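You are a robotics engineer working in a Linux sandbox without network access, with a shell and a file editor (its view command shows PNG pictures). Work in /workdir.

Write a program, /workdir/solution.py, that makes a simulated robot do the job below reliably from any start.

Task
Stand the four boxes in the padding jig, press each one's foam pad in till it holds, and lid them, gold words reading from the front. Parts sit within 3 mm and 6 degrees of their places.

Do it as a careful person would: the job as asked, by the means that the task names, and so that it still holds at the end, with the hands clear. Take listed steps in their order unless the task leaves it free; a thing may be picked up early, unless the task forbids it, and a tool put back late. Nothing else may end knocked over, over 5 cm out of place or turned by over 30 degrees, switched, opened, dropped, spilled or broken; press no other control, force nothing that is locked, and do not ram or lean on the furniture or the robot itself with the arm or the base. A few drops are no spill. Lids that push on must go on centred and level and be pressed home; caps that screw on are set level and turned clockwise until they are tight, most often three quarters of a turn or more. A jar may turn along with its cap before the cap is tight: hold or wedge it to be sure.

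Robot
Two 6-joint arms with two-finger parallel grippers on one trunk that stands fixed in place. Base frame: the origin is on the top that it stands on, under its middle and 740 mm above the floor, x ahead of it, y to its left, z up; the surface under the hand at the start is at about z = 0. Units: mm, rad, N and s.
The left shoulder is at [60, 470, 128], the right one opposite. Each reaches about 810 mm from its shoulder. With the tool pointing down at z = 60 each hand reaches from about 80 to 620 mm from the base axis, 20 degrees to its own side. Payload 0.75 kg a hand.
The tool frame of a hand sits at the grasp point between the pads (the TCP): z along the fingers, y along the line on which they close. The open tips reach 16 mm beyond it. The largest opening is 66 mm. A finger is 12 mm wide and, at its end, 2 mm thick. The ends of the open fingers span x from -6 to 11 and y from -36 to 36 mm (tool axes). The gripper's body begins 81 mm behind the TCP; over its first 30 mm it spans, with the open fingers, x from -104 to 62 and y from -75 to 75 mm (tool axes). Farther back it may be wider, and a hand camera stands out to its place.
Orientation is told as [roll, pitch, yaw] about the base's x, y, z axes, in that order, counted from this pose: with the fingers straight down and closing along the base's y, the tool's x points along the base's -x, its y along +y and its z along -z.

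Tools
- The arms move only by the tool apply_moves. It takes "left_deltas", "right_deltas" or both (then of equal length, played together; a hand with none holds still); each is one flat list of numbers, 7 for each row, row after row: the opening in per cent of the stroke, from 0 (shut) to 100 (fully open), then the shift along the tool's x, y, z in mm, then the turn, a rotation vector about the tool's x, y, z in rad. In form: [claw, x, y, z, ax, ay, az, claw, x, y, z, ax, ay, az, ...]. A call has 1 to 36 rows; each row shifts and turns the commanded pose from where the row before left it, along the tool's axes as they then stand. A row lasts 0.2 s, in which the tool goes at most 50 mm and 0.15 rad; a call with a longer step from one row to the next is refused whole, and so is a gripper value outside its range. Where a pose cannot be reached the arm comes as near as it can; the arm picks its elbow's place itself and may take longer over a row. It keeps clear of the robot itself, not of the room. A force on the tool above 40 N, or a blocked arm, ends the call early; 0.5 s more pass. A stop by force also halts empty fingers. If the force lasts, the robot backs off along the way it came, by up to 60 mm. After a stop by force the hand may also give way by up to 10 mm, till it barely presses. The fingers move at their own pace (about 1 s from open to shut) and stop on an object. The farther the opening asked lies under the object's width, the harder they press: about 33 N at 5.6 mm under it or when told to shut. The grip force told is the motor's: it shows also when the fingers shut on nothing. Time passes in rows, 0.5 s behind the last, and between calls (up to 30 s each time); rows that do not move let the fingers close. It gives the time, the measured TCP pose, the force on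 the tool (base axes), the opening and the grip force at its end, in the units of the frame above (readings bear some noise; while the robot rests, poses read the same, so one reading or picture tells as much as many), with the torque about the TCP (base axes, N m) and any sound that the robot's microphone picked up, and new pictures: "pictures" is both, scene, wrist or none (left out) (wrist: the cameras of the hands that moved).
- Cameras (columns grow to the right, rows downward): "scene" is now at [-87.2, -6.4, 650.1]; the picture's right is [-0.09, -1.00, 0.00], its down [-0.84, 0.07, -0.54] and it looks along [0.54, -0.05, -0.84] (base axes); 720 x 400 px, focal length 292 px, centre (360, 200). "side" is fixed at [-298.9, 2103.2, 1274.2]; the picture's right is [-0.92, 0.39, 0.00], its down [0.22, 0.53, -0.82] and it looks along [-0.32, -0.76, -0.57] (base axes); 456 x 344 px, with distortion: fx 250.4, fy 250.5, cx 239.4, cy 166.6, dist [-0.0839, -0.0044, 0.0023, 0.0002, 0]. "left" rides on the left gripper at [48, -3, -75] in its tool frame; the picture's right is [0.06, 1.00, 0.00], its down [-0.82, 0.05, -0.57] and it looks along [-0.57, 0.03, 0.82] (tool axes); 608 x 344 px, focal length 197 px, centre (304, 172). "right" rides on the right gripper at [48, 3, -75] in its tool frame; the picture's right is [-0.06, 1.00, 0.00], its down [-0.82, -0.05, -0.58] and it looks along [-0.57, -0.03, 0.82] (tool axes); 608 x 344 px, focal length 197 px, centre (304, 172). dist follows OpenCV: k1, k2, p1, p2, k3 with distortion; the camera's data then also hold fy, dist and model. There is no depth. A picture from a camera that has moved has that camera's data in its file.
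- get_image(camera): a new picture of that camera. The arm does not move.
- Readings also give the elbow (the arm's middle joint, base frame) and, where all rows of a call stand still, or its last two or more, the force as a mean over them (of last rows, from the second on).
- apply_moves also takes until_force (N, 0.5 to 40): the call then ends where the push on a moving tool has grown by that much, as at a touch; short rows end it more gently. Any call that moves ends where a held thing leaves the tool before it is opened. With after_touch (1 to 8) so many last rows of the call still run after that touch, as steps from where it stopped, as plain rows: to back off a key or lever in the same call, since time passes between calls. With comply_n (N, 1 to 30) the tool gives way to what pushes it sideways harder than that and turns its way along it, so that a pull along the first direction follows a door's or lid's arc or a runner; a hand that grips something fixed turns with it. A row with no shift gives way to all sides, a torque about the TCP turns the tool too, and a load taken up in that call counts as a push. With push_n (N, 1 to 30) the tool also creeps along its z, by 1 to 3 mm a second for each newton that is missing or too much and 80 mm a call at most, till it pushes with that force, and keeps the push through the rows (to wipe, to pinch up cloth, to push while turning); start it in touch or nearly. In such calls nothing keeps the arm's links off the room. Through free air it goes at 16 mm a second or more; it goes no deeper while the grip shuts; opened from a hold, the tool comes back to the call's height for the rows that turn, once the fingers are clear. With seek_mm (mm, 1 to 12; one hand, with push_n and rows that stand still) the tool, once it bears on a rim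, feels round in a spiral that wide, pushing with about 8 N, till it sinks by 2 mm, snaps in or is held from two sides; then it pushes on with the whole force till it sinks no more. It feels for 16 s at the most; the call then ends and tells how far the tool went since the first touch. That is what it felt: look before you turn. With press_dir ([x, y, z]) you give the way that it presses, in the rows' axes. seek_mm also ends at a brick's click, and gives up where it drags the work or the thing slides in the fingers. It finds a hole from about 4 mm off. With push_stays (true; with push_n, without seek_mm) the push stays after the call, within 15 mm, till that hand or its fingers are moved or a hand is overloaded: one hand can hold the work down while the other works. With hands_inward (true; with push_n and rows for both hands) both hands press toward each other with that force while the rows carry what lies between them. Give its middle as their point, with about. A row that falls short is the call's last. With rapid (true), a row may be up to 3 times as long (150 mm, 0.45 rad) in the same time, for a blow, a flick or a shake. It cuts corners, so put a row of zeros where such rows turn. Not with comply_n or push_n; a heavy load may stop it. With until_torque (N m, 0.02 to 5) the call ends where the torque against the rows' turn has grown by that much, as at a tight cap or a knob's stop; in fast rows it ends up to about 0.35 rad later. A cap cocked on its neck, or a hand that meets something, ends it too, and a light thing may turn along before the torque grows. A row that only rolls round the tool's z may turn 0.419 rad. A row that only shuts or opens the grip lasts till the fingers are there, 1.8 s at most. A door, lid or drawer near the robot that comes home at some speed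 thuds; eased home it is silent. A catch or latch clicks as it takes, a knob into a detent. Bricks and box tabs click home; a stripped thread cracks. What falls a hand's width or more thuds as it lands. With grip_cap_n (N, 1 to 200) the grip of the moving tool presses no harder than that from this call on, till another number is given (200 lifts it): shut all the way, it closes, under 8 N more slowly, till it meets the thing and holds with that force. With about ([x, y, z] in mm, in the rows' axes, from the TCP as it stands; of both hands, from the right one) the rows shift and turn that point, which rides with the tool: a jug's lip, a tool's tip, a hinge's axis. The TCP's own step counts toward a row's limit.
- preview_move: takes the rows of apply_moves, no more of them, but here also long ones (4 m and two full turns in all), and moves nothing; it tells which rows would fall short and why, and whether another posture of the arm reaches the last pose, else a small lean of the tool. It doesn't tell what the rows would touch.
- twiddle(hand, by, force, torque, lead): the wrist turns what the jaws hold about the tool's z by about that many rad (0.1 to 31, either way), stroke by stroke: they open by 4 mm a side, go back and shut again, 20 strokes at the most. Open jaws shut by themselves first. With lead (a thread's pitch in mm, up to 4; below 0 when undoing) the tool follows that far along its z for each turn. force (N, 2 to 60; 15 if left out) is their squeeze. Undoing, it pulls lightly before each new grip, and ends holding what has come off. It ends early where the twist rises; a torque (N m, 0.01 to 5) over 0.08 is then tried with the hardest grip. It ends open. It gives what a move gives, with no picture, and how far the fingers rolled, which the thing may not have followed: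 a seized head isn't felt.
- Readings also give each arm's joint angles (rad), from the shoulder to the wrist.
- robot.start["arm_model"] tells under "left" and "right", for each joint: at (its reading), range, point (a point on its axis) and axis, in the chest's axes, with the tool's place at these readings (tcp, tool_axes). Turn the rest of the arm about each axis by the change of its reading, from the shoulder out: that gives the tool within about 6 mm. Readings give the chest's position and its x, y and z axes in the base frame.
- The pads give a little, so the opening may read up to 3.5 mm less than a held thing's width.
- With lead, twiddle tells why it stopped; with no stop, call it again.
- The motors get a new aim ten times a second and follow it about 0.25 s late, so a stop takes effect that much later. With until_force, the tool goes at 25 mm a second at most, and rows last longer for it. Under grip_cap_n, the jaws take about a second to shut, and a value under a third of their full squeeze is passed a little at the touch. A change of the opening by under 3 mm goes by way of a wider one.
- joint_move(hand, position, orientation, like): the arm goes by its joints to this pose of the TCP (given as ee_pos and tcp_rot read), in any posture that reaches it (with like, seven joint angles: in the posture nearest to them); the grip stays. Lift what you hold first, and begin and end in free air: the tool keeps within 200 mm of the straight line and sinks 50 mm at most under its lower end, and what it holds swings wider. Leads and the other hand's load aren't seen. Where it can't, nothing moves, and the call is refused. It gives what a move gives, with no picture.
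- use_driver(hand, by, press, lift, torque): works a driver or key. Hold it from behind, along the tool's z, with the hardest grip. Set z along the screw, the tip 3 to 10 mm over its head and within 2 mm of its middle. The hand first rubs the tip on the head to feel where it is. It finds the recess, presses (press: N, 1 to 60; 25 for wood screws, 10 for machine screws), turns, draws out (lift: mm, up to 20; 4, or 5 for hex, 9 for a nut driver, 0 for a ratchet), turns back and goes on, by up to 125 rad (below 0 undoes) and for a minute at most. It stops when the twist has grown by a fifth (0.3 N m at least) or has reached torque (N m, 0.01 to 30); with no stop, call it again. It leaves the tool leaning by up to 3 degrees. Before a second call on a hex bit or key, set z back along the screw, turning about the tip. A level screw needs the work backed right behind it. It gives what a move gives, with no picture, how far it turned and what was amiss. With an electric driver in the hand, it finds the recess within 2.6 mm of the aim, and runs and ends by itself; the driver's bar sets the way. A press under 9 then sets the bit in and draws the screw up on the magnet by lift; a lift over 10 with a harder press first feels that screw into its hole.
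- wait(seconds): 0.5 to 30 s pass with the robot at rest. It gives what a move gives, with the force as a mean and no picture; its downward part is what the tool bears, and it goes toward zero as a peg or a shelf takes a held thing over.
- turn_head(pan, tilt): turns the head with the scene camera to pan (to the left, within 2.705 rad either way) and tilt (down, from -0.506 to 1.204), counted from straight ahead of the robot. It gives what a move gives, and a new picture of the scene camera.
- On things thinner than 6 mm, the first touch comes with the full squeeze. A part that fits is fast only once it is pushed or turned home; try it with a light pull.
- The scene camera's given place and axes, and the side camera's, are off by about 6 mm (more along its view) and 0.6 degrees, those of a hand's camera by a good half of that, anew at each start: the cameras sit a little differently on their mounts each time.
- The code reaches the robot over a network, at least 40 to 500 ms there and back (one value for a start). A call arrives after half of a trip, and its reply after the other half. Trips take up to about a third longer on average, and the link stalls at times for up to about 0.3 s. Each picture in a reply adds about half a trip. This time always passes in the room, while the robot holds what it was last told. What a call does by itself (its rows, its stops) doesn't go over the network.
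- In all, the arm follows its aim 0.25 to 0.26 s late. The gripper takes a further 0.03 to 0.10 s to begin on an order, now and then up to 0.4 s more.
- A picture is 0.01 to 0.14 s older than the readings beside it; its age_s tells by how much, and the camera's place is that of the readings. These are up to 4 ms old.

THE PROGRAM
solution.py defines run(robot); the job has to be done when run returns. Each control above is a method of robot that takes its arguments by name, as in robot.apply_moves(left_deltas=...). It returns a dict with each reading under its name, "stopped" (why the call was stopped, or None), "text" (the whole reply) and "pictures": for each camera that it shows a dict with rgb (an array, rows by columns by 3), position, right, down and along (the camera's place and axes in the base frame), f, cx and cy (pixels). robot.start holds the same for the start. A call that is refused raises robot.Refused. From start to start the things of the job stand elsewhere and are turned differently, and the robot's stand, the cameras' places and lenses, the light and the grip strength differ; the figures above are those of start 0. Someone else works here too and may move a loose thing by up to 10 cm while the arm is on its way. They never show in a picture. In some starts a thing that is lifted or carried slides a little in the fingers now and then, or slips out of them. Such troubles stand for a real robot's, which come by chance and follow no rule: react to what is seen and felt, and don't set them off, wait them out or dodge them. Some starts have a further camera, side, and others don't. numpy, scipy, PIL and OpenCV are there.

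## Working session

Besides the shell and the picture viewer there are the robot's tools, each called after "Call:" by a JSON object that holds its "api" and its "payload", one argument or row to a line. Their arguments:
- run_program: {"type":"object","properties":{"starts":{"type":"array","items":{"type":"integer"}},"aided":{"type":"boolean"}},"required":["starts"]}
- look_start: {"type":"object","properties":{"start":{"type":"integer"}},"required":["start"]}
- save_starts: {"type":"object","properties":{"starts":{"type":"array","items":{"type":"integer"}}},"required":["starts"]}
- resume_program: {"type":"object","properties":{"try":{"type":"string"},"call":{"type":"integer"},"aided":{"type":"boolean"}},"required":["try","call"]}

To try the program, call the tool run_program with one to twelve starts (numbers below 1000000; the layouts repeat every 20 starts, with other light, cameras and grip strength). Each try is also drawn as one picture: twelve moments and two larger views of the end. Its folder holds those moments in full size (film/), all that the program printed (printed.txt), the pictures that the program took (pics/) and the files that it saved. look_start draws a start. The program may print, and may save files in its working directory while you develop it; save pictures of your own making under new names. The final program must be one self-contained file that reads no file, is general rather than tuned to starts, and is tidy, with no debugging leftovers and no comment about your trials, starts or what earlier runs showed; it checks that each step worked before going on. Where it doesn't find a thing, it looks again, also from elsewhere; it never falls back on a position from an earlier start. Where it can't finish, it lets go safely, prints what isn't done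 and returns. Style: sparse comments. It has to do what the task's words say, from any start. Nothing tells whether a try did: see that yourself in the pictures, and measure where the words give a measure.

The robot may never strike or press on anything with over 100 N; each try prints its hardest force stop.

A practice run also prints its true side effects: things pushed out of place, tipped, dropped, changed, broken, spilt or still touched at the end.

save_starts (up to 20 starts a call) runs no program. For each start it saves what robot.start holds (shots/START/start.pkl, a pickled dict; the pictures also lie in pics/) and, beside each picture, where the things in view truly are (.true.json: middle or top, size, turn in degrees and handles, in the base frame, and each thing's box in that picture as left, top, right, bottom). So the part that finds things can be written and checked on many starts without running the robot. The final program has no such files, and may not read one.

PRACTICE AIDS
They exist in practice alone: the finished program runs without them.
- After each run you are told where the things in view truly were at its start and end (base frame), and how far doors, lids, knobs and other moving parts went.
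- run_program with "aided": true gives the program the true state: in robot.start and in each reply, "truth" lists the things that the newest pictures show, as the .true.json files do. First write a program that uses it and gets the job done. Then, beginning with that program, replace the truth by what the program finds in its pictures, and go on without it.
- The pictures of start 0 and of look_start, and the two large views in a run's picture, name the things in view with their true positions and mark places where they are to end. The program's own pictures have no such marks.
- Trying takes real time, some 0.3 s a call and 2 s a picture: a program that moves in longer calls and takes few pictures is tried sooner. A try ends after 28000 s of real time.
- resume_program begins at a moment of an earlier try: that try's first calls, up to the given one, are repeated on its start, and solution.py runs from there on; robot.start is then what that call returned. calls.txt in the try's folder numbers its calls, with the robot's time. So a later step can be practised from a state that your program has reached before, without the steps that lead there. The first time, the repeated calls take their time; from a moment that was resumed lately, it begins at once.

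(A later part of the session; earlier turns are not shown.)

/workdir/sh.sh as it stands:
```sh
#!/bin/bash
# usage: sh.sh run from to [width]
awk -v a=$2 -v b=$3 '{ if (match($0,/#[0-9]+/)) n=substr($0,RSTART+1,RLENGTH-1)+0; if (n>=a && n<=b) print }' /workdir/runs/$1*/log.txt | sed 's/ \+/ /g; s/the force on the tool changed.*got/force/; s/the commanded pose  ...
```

View /workdir/view/a.png

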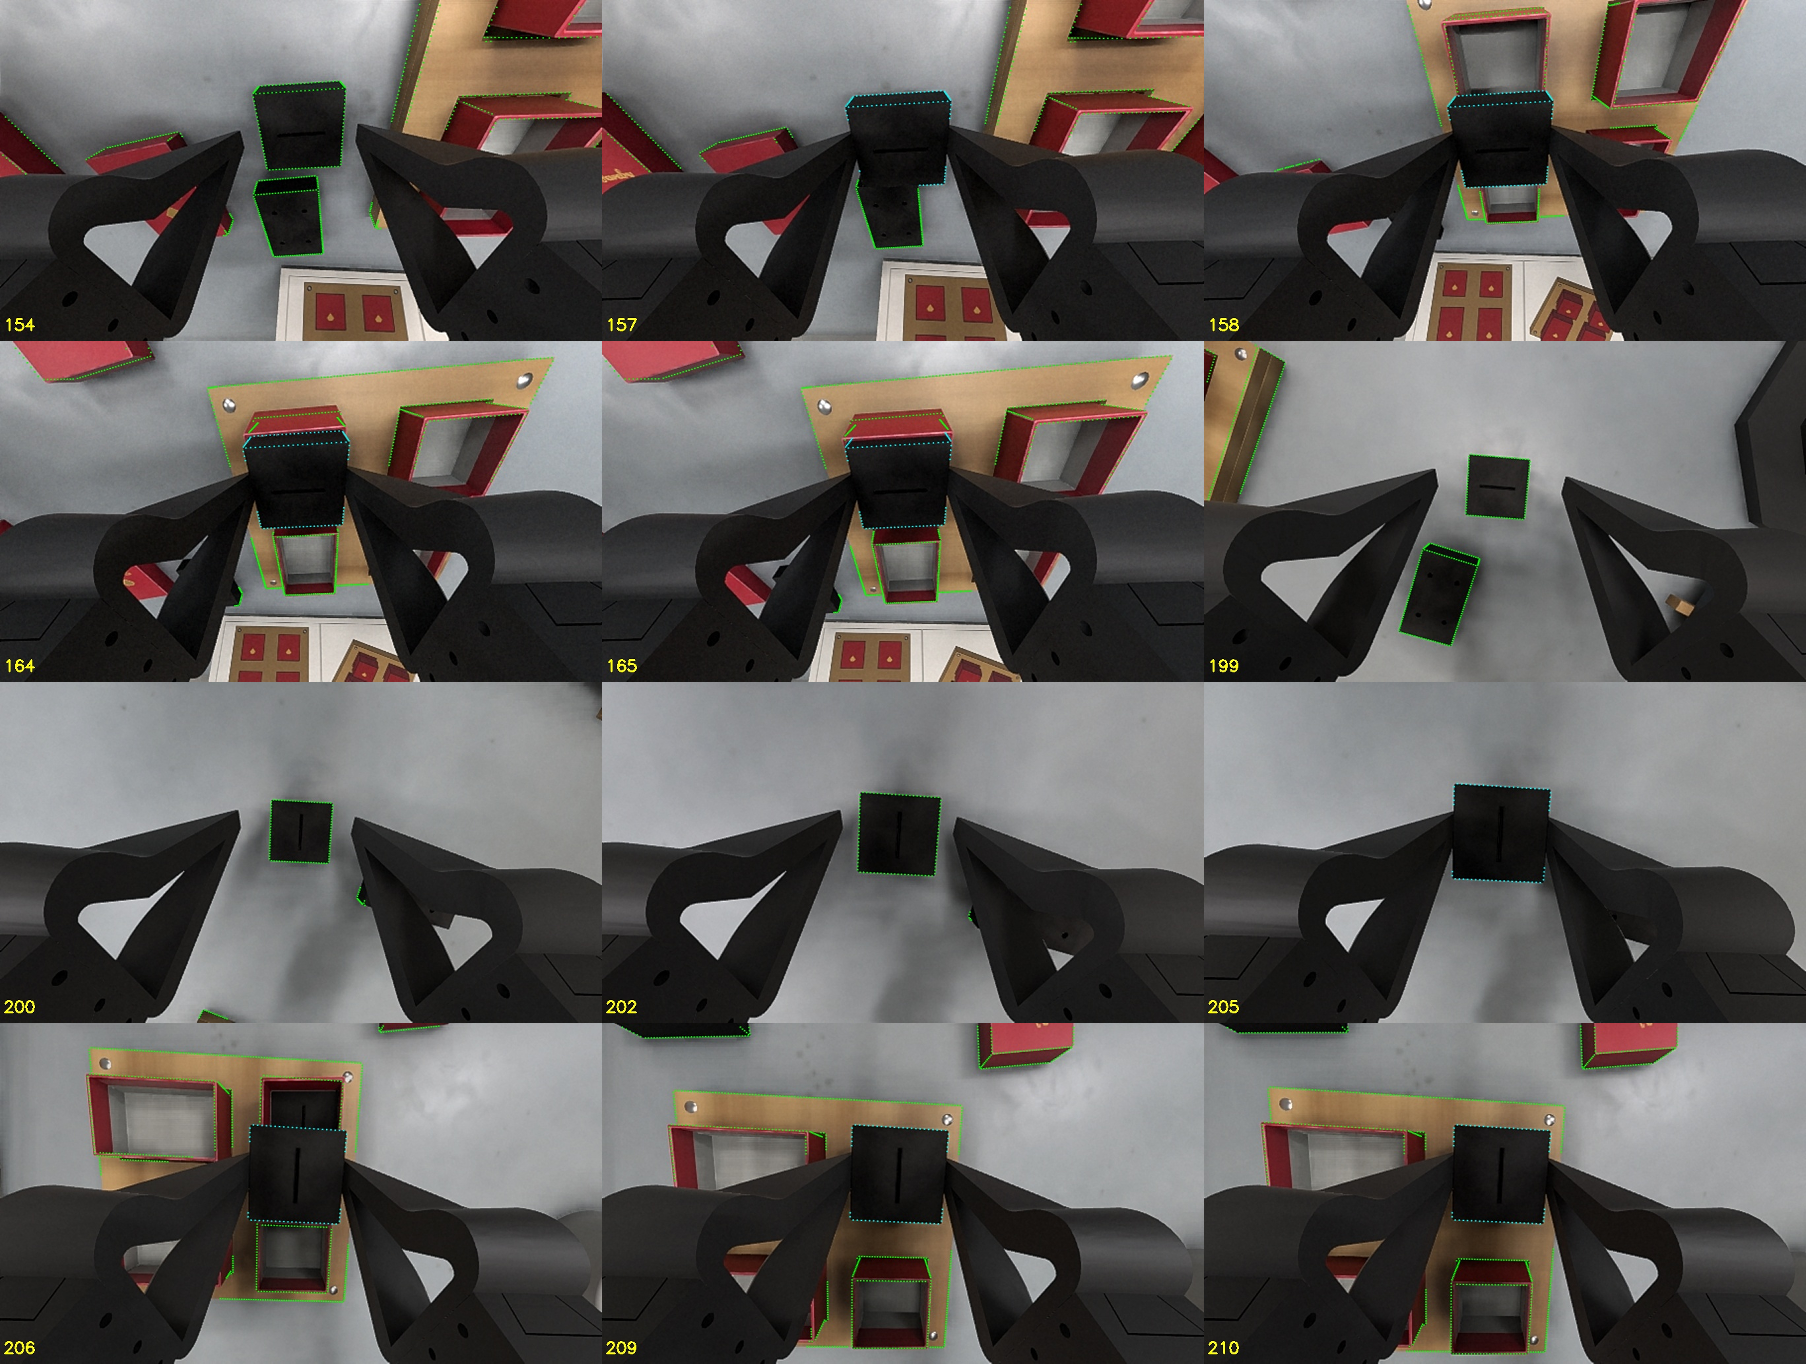

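```bash
cd /workdir; ./sh.sh 031_start55 205 234 200; grep -h "^pressed" runs/03[01]*/log.txt | awk '{print $3, int($4+0.5), $5}' | sort | uniq -c | tr '\n' ';'; echo; grep -h "^in " runs/03[01]*/log.txt | awk '{print $3, int($NF/2+100)*2-200}' | sort -k1,1 -k2,2n | uniq -c | tr '\n' ';' | sed 's/ \+/ /g'
```

```text
 look#205 l UNSURE at [232.08 221.05 44.56] d [0. 0. 0.] [0. 0. 0.] | rpad*:0.93/60 | grip [-2.07 0.04 13.84] [ -0.01 -27.69 -0.02]
 look#206 l at [269.37 -63.09 80.19] d [ 2.35 0.19 -0.1 ] [-0.22 -0.73 0.13] | jig:1.00/198 rlid:1.00/18 rpad*:0.71/59 rbox:0.70/53 rbox:0.99/93 ebox:0.94/123 | grip [-2.16 0.03 13.66] [ -0.01 -27.87 
 look#209 l at [268.3 -95.49 69.25] d [ 0.2 0.49 -0.35] [ 0.07 0.03 -0.04] | jig:1.00/176 rlid:1.00/53 epad:1.00/44 rpad*:1.00/60 rbox:0.91/110 ebox:1.00/68 ebox:0.73/13 | grip [-2.13 0.04 13.74] [ -0
lined ring pad [-0.45 0.36 -0.39 0. 0. 0. ]
 #210 left {'until_force': 7} pos [268.7, -98.4, 61.1] F [0.3, 0.1, 3.0] w 44.5 8.8 STOP row 4 (left hand): force 
 look#210 l at [267.93 -95.73 66.35] d [ 0.14 -0.04 0.2 ] [-0.04 -0.04 0.02] | jig:1.00/177 rlid:1.00/54 epad:1.00/42 rpad*:0.97/60 rbox:0.98/112 ebox:0.99/69 ebox:1.00/9 | grip [-2.13 0.04 13.73] [ -
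in ring pad [-0.9 0.07 33.24 -0. 0.01 0.01] depth -1.55
 lift l 12 moved [-0.39 -0.13 13.84] dq [ 0. 0. -54. -12. 74. 9.]
 look#213 l at [268.26 -68.23 84.75] d [-0.3 -0.21 0.35] [-0.02 0.01 0.03] | jig:1.00/192 rlid:1.00/34 rpad*:0.75/59 rbox:0.49/45 rbox:0.99/94 ebox:1.00/104 | grip [-2.17 0.04 13.76] [ -0. -27.85 -0.0
 look#217 l at [269.27 -95.7 68.24] d [ 0.05 0.53 -1.57] [ 0.11 0.2 -0.01] | jig:1.00/176 rlid:1.00/53 epad:1.00/44 rpad*:1.00/60 rbox:0.89/110 ebox:1.00/68 ebox:0.71/15 | grip [-2.12 0.05 13.72] [ -0
lined ring pad [ 0.5 0.12 -1.38 0.01 0.01 0. ]
 #218 left {'until_force': 7} pos [271.0, -99.3, 59.7] F [0.3, 2.4, 4.3] w 44.5 8.4 
 look#218 l at [270.27 -96.59 65.08] d [ 0.14 -0. 0.23] [0.11 0.01 0. ] | jig:1.00/176 rlid:1.00/53 epad:1.00/43 rpad*:0.88/59 rbox:0.98/112 ebox:0.97/66 ebox:0.66/17 | grip [-2.08 0.13 13.61] [ -0. -
in ring pad [ 1.41 -0.72 32.08 -0. 0. 0. ] depth -0.13
 lift l 12 moved [-1.69 0.16 4.97] dq [ -1. 2. -21. 4. 33. 4.]
 look#220 l at [270.72 -68.02 83.75] d [-0.08 -0.23 0.23] [-0.09 -0.1 -0.02] | jig:1.00/191 rlid:1.00/32 rpad*:0.75/59 rbox:0.87/47 rbox:1.00/94 ebox:1.00/103 | grip [-2.18 0.04 13.69] [ -0. -28.07 -0
 look#226 l at [267.49 -95.92 67.27] d [ 0.12 0.11 -0.76] [-0.01 0.08 0.07] | jig:1.00/178 rlid:1.00/53 epad:1.00/43 rpad*:0.98/60 rbox:0.93/111 ebox:1.00/68 ebox:1.00/9 | grip [-2.14 0.04 13.67] [ -0
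 look#232 l at [270.25 -97.02 70.48] d [ 0.07 0.15 -0.01] [0.01 0.04 0. ] | jig:1.00/173 rlid:1.00/56 epad:1.00/47 rpad*:0.80/60 rbox:0.95/110 ebox:1.00/66 ebox:0.72/16 | grip [-2.07 0.02 13.63] [ -0.
     17 lid 1 ;     33 lid 2 ;     18 lid 3 ;      4 lid 4 ;      3 lid 5 ;      2 lid 6 ;      2 lid 7 ;      6 pad 1 snap;      3 pad 15 ;      1 pad 19 ;     32 pad 2 snap;     30 pad 3 snap;      6 pad 4 snap;      2 pad 5 snap;      2 pad 6 snap;      1 pad 7 snap;
 2 box 2; 8 box 4; 43 box 6; 24 box 8; 2 lid 0; 2 lid 8; 6 lid 10; 23 lid 12; 7 lid 14; 27 lid 16; 3 lid 18; 3 pad -6; 2 pad -4; 7 pad -2; 11 pad 0; 9 pad 2; 22 pad 4; 34 pad 6; 7 pad 8; 1 pad 10;
```

```bash
cd /workdir && wc -l dev/p*.py dev/harness.py
```

```text
   72 dev/p1_base.py
  340 dev/p2_vision.py
   36 dev/p3_arm.py
  344 dev/p4_find.py
  260 dev/p5_hand.py
  177 dev/p6_bench.py
  196 dev/p7_plan.py
  243 dev/p8_job.py
  160 dev/p9_run.py
  143 dev/harness.py
 1971 total
```

```bash
cd /workdir && cat dev/p8_job.py
```

```text
# ---------------------------------------------------------------- handling

SQUEEZE = {'box': 14, 'lid': 14, 'pad': 8}
TOLERANCE = {'box': 1.0, 'lid': 0.6, 'pad': 0.8}
ENTERED = {'box': 5.0, 'lid': 3.5, 'pad': 2.5}
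HOVER = 4.5
RETRY_OFFSETS = [(0, 0), (0, 0), (0.9, 0), (-0.9, 0), (0, 0.9), (0, -0.9)]


class Worker(Planner):
    """The handling of single parts."""

    def above(self, part, grasp, height):
        """The grasp's pose, raised till the fingertips are that high over the part and its neighbours."""
        pose = part.pose @ grasp
        tips = carry(pose, finger_points(STROKE, (0,)))
        top = max(other.corners()[:, 2].max() - 4 * (other is not part) for other in self.things
                  if other is part or other.distance(tips).min() < 14)
        return shifted(pose, rising(pose) * (top + height - tips[:, 2].min()) / rising(pose)[2])

    def nearest_hand(self, place):
        return min(self.hands, key=lambda hand: np.linalg.norm(hand.shoulder - place))

    def look_round(self, place):
        """Looks at a place from up to three sides."""
        hand, count = self.nearest_hand(place), 0
        ahead = np.arctan2(*(place - hand.shoulder)[1::-1])
        hand.opening = STROKE
        for angle in (60, 0, -60, 30, -30, 100, -100):
            R = downward(ahead + angle * DEG, 20 * DEG)
            pose = frame(R, np.r_[place[:2] + 40 * unit(R[:2, 0]), 150])
            if count < 3 and self.comfort(hand, pose, None, 0) >= 0:
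                count += 1
                self.travel(hand, pose, pictures='wrist')
                yield self.look(hand) or hand.view()

    def sight(self, hand, part):
        view = self.look(hand)
        if view and not (part.checked or part.held or part.astray) and part.found < 0.7:
            recentre(view, part, self.things)
        if view is None or part.found < (0.4 if part.astray else 0.5 if part.held else 0.6):
            raise Trouble(f'the {part} is not where it was', part)
        return view

    def inspect(self, part, goals):
        """Takes a close look at a part, and at the way its top is turned."""
        ways = self.moves(part, goals) if part.upright else []
        looks = [(move.score, move.hand, move.grasp) for move in ways[:1]] or [
            (self.comfort(hand, part.pose @ grasp, part) + hand.ease(part.pose @ grasp), hand, grasp)
            for hand in self.hands for _, grasp, _ in self.in_reach(hand, part)]
        if not looks:
            raise Trouble(f'the {part} is out of reach', part)
        _, hand, grasp = max(looks, key=lambda look: look[0])
        hand.opening = STROKE
        self.travel(hand, self.above(part, grasp, 42), pictures='wrist')
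        view = self.sight(hand, part)
        if abs(part.R[2, 2]) > 0.8 and shows_top(view, part) != part.upright:
            part.pose = part.pose @ frame(turn(Y * np.pi))
        part.checked = True

    def pick(self, move):
        hand, part = move.hand, move.part
        hand.opening = move.opening
        if np.linalg.norm(gap(hand.pose, self.above(part, move.grasp, 42)) * (1, 1, 1, 60, 60, 60)) > 25:
            self.travel(hand, self.above(part, move.grasp, 42), pictures='wrist')
            self.sight(hand, part)
        room = self.clearance(carry(part.pose @ move.grasp, finger_points(move.opening)))
        self.line_up(hand, lambda: self.above(part, move.grasp, 9), np.clip(0.4 * room, 0.7, 1.8), part)
        up = rising(part.pose @ move.grasp)
        drop = gap(part.pose @ move.grasp, hand.pose)[:3] @ up - 0.5
        if not hand.shift(-drop * up, int(drop / 6) + 1, until_force=12):
            raise Trouble(f'the fingers met something at the {part}', part)
        hand.set_opening(0, SQUEEZE[part.kind])
        hand.take(part, squared(inv(hand.pose) @ part.pose))
        hand.lift(max(24, drop), pictures='wrist')
        self.look(hand)

    def line_up(self, hand, goal, tolerance, part):
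        """Brings the tool to goal(), which changes with what is seen of the part."""
        def miss():
            off = gap(hand.pose, goal())
            return max(np.linalg.norm(off[:2]), np.linalg.norm(off[3:]) * 45, abs(off[2]) / 4)

        for limit in tolerance * np.array([1, 1.2, 1.5, 2]):
            for repeat in range(5):
                hand.approach(goal())
                if miss() < limit * (0.85 + 0.1 * repeat):
                    break
            self.sight(hand, part)
            if miss() < 1.25 * limit:
                return
        if miss() > 3:
            raise Trouble(f'the {hand.side} hand could not be lined up')

    def set_down(self, move, rest):
        """Puts the load on the bench; it comes to lie at rest."""
        hand, part = move.hand, move.part
        self.travel(hand, shifted(move.goal, 16 * Z) @ inv(hand.grip), pictures='wrist')
        self.look(hand)
        off = (part.p - move.goal[:3, 3]) * (1, 1, 0)
        hand.shift(-Z * (part.corners()[:, 2].min() + 2), 5, until_force=7)
        hand.let_go()
        hand.set_opening(STROKE, 5)
        part.pose = shifted(rest, off)
        if abs(hand.pose[2, 1]) > 0.3:
            hand.shift(-25 * unit(hand.pose[:3, 2] * (1, 1, 0)), 3)
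        hand.lift(30)

    def fetch(self, part, goal):
        """Rights a part, hands it across if need be, and picks it up for its goal."""
        for _ in range(8):
            goals = variants(part, goal)
            if not part.checked and not part.astray:
                self.inspect(part, goals)
            if part.upright and not part.astray:
                moves = self.moves(part, goals)
                if moves:
                    move = moves[self.setbacks // 2 % len(moves)]
                    self.pick(move)
                    return move
            turns = not part.upright and not part.astray and self.turn_over(part)
            move, rest = turns or (self.relay(part, goals), None)
            self.pick(move)
            self.set_down(move, move.goal if rest is None else rest)
            part.checked &= rest is None
        raise Trouble(f'could not take up the {part}')

    def seat(self, pocket):
        style, x, y = pocket
        height = self.jig.half[2] - POCKET_DEPTH + SIZES[style, 'box'][2] / 2
        return self.jig.pose @ frame(p=(x, y, height))

    def home(self, part, pocket):
        """Where a part is to end."""
        if part.kind == 'box':
            return self.seat(pocket)
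        box = self.filled[pocket, 'box']
        rise = box.half[2] - part.half[2]
        return box.pose @ frame(p=Z * (WALL + (rise if part.kind == 'lid' else -rise)))

    def depth(self, part, pocket):
        """How far a part has entered its pocket or its box, or come down over it."""
        host = self.jig if part.kind == 'box' else self.filled[pocket, 'box']
        return host.p[2] + host.half[2] - np.sort(part.corners()[:, 2])[3]

    def settle(self, part, pocket):
        part.pose, part.slack, part.astray = self.home(part, pocket), 2.0, False
        self.loose.remove(part)
        self.filled[pocket, part.kind] = part

    def peek(self, hand, hover, host):
        """Holds the load beside its place, so that the camera sees past it."""
        back = -unit(hover[:3, 0] * (1, 1, 0)) * (host is not self.jig)
        for distance in (30, 18, 0):
            pose = shifted(hover, 14 * Z + distance * back)
            if self.comfort(hand, pose, hand.load, 20) >= 0:
                break
        host.slack = 1.0
        self.travel(hand, pose, pictures='wrist')
        self.sight(hand, hand.load)
        if host is not self.jig and host.shown > 40 and host.found < 0.45:
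            raise Trouble(f'the {host} has left its pocket', host)

    def insert(self, move, pocket):
        """Lowers a box into its pocket, a pad into its box or a lid over it, and lets go."""
        hand, part = move.hand, move.part
        twist = inv(self.home(part, pocket)) @ move.goal
        host = self.filled.get((pocket, 'box'), self.jig)
        mouth = host.p[2] + host.half[2]
        for offset in RETRY_OFFSETS:
            def hover():
                pose = self.home(part, pocket) @ twist
                return shifted(pose, (*offset, mouth + HOVER + part.half[2] - pose[2, 3])) @ inv(hand.grip)

            self.peek(hand, hover(), host)
            self.line_up(hand, hover, TOLERANCE[part.kind], part)
            print('lined', part, gap(hover(), hand.pose))  # dev
            drop = part.p[2] - self.home(part, pocket)[2, 3] + (part.kind == 'box')
            if part.kind == 'pad':
                drop = min(drop, carry(hand.pose, finger_points(hand.width))[:, 2].min() - mouth - 2)
            hand.shift(-Z * drop, int(drop / 2.5) + 1, until_force=7, pictures='wrist')
            self.sight(hand, part)
            print('in', part, gap(self.home(part, pocket) @ twist, part.pose), 'depth', self.depth(part, pocket))  # dev
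            if self.depth(part, pocket) > ENTERED[part.kind]:
                self.settle(hand.let_go(), pocket)
                hand.set_opening(abs(hand.grip[1, :3]) @ part.size + 11)
                hand.lift(26)
                return
            hand.lift(12)
        raise Trouble(f'the {part} would not go in')

    def press(self, hand, point, height, force, yaw):
        """Presses the shut fingertips from a height toward a point; tells how far above it they stop."""
        poses = [frame(downward(yaw + a * np.pi / 2, tilt * DEG), (*point[:2], height)) @ frame(p=(-4, 0, -TIP))
                 for tilt in (0, 14, -14) for a in (0, 2, 1, -1)]
        pose = next((pose for pose in poses if self.comfort(hand, pose, None, 25) >= 0), poses[0])
        if np.linalg.norm(hand.seen_from[:3, 3] - pose[:3, 3]) > 70:
            self.travel(hand, shifted(pose, 14 * Z), pictures='wrist')
            self.look(hand)
        self.travel(hand, shifted(pose, 12 * Z))
        hand.set_opening(0, 10)
        hand.approach(pose)
        drop = hand.pose[2, 3] - pose[2, 3] + height - point[2] + force / 1.4
        hand.shift(-Z * drop, int(drop / 3.5), until_force=force)
        proud = carry(hand.pose, (4, 0, TIP))[2] - point[2]
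        hand.lift(height - point[2] + 12)
        return proud

    def press_home(self, hand, part, pocket):
        box = self.filled[pocket, 'box']
        height = box.p[2] + box.half[2] + (9 if part.kind == 'pad' else 16)
        for force, along in ((11, 0), (16, 1), (16, -1), (22, 0)):
            point = carry(part.pose, (0, along * (part.half[1] - 14), part.half[2]))
            proud = self.press(hand, point, height, force, heading(hand.pose[:3, 1]))
            print('pressed', part, proud, hand.heard)  # dev
            if proud < 3.5 and (part.kind == 'lid' or 'snap' in hand.heard):
                return
        if proud > 3.5:
            raise Trouble(f'the {part} does not go home', part)

    def tuck(self, part):
        """Presses on the high edge of a part that is wedged where the fingers can't get round it."""
        a, b = sorted(part.corners(), key=lambda corner: -corner[2])[:2]
        point = 0.42 * (a + b) + 0.16 * part.p
        hand = self.nearest_hand(point)
        self.press(hand, point - 16 * Z, a[2] + 8, 14 + 3 * min(self.setbacks, 4), heading(b - a))

    def check(self, hand, part, pocket):
        """Looks whether a part that has been let go sits in its place."""
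        hand.opening = STROKE
        self.filled[pocket, 'box'].slack = 1.0
        if np.linalg.norm(hand.pose[:3, 3] - part.p) > 120:
            next(self.look_round(part.p), None)
        else:
            rise = max(0, part.p[2] + part.half[2] + 45 - hand.pose[2, 3])
            hand.play([shifted(hand.command, Z * rise)] * 3, grip_cap_n=200, pictures='wrist')
            self.look(hand)
        off = gap(self.home(part, pocket), part.pose)
        print('check', part, part.found, part.shown, off)  # dev
        if part.kind != 'pad' and (part.found < 0.55 or np.linalg.norm(off[:2]) > 3.5):
            raise Trouble(f'the {part} does not sit in its place', part)
```

```bash
cd /workdir && cat dev/p9_run.py
```

```text
# ---------------------------------------------------------------- the job

PATIENCE = 9
MOST_STEPS = 50


class Job(Worker):
    def steps(self):
        pockets = sorted(POCKETS, key=lambda pocket: (pocket[0] != 'ring', self.seat(pocket)[1, 3]))
        return [(pocket, kind) for kind in ('box', 'pad', 'lid') for pocket in pockets
                if (pocket, kind) not in self.filled]

    def landed_in(self, part):
        """The pocket at which a dropped part has come to lie as if it had been put there."""
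        for pocket, kind in self.steps():
            if part.key == (pocket[0], kind) and kind == self.steps()[0][1] and part.upright:
                home = carry(self.home(part, pocket), CORNERS * part.half)
                apart = np.linalg.norm(part.corners()[:, None, :2] - home[:, :2], axis=2).min(1)
                if apart.max() < 5.5 and self.depth(part, pocket) > ENTERED[kind]:
                    return pocket
        return None

    def step(self):
        """Brings one more part into its place."""
        pocket, kind = self.steps()[0]
        parts = sorted((part for part in self.loose if part.key == (pocket[0], kind)),
                       key=lambda part: (not part.astray, part.p[1]))
        if not parts:
            raise Trouble(f'no {pocket[0]} {kind} was found')
        part = parts[0 if parts[0].astray else self.setbacks // 3 % len(parts)]
        landed = self.landed_in(part)
        if landed:
            pocket, hand = landed, self.nearest_hand(part.p)
            self.settle(part, pocket)
        elif part.astray and not any(self.in_reach(hand, part) for hand in self.hands):
            self.tuck(part)
            raise Trouble(f'the {part} was wedged', part)
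        else:
            move = self.fetch(part, self.home(part, pocket))
            hand = move.hand
            self.insert(move, pocket)
        try:
            if kind != 'box':
                self.press_home(hand, part, pocket)
            self.check(hand, part, pocket)
        except Trouble:
            del self.filled[pocket, kind]
            raise
        finally:
            hand.heard = ''
        print(f'The {part} is in its place.')

    def withdraw(self, hand):
        """Puts down what the hand holds and takes the hand out of the way."""
        if hand.load:
            hand.lift(15)
            move = next(self.shunts(hand.load, [hand], hand.load.p), None)
            if move:
                self.set_down(move, move.goal)
            else:
                hand.shift(-Z * hand.load.corners()[:, 2].min(), 12, until_force=7)
                hand.let_go()
        if not hand.parked:
            hand.set_opening(min(hand.width + 12, STROKE) if hand.width > 1 else 0)
            if not hand.lift(np.clip(125 - hand.pose[2, 3], 0, 90)) or hand.ease(hand.pose) < 0:
                hand.draw_in()
            hand.opening = STROKE
            self.park(hand)

    def hunt(self, key, overview, last_seen):
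        """Seeks a part that may lie anyhow, where the head's camera shows colour that isn't explained."""
        grid = np.array(list(product(range(90, 480, 8), range(-440, 441, 8), [25])), float)
        merit = Surplus(overview, self.things, self.leaflet).near(grid, Part(*key, np.eye(4)).colour)
        merit -= 0.002 * np.linalg.norm((grid - last_seen)[:, :2], axis=1).clip(0, 200)
        for _ in range(2):
            place = grid[merit.argmax()]
            merit[np.linalg.norm(grid - place, axis=1) < 70] = -np.inf
            views = list(self.look_round(place))
            if len(views) > 1:
                part = find_stray(key, [Surplus(view, self.things, self.leaflet) for view in views], self.things, place)
                print('stray', part, part.p, part.R[2], part.score, part.found)  # dev
                if part.score > 350 and part.found > 0.55:
                    if part.up[2] > np.cos(4 * DEG) and part.corners()[:, 2].min() < 3:
                        level = turn(np.cross(part.up, Z)) @ part.R
                        part.pose, part.astray = lying(part, level, part.p), False
                    self.loose.append(part)
                    return

    def review(self):
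        """Looks over the jig; strikes off and returns what no longer sits in it."""
        tops = {pocket: (pocket, kind) for kind in ('box', 'lid') for pocket in POCKETS
                if self.filled.get((pocket, kind)) in self.placed}
        gone = []
        for side in (-1, 1):
            due = {step: self.filled[step] for pocket, step in tops.items() if pocket[1] * side > 0}
            for _ in self.look_round(carry(self.jig.pose, (45 * side, 0, 0))) if due else ():
                due = {step: part for step, part in due.items() if part.found < 0.55 or part.shown < 25}
                if not due:
                    break
            gone += [self.filled.pop(step) for step in due]
        return gone

    def take_stock(self, doubted):
        """Finds out afresh where everything is."""
        for hand in self.hands:
            if hand.camera is None:
                hand.set_opening(STROKE, pictures='wrist')
                if not hand.calibrate():
                    self.park(hand)
                    hand.calibrate()
            self.withdraw(hand)
            if hand.camera is None:
                raise Trouble(f'the {hand.side} fingers were not seen')
        overview = self.survey()
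        for hand in self.hands[::-1]:
            if hand.seen_from is None or self.setbacks % 3 == 2:
                self.get_bearings(hand)
        last_seen = doubted.p if doubted else self.jig.p
        if doubted and self.setbacks > 1:
            self.loose = [part for part in self.loose if np.linalg.norm(part.p - last_seen) > 20]
        for key in self.lacking(self.loose):
            self.hunt(key, overview, last_seen)
        if doubted in self.placed or self.setbacks % 3 == 0 < self.setbacks:
            for part in self.review():
                self.hunt(part.key, overview, part.p)

    def work(self):
        unsure, doubted = True, None
        for _ in range(MOST_STEPS):
            try:
                if unsure:
                    self.take_stock(doubted)
                unsure, doubted = False, None
                if self.steps():
                    self.step()
                    self.setbacks = 0
                if not self.steps():
                    for part in self.review():
                        raise Trouble(f'the {part} is no longer in its place', part)
                    return
            except (Trouble, self.robot.Refused, ValueError, cv2.error) as trouble:
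                print(f'Trouble: {trouble}.')
                unsure, doubted = True, getattr(trouble, 'part', None) or doubted
                self.setbacks += 1
                if self.setbacks > PATIENCE:
                    return

    def finish(self):
        for hand in self.hands * 2:
            with suppress(Trouble, self.robot.Refused):
                self.withdraw(hand)
        undone = [f'{pocket[0]} {kind}' for kind in ('box', 'pad', 'lid') for pocket in POCKETS
                  if (pocket, kind) not in self.filled]
        print('Not in place: ' + ', '.join(undone) + '.' if undone else 'All four boxes are padded and lidded.')


def run(robot):
    job = Job(robot)
    job.work()
    job.finish()
```

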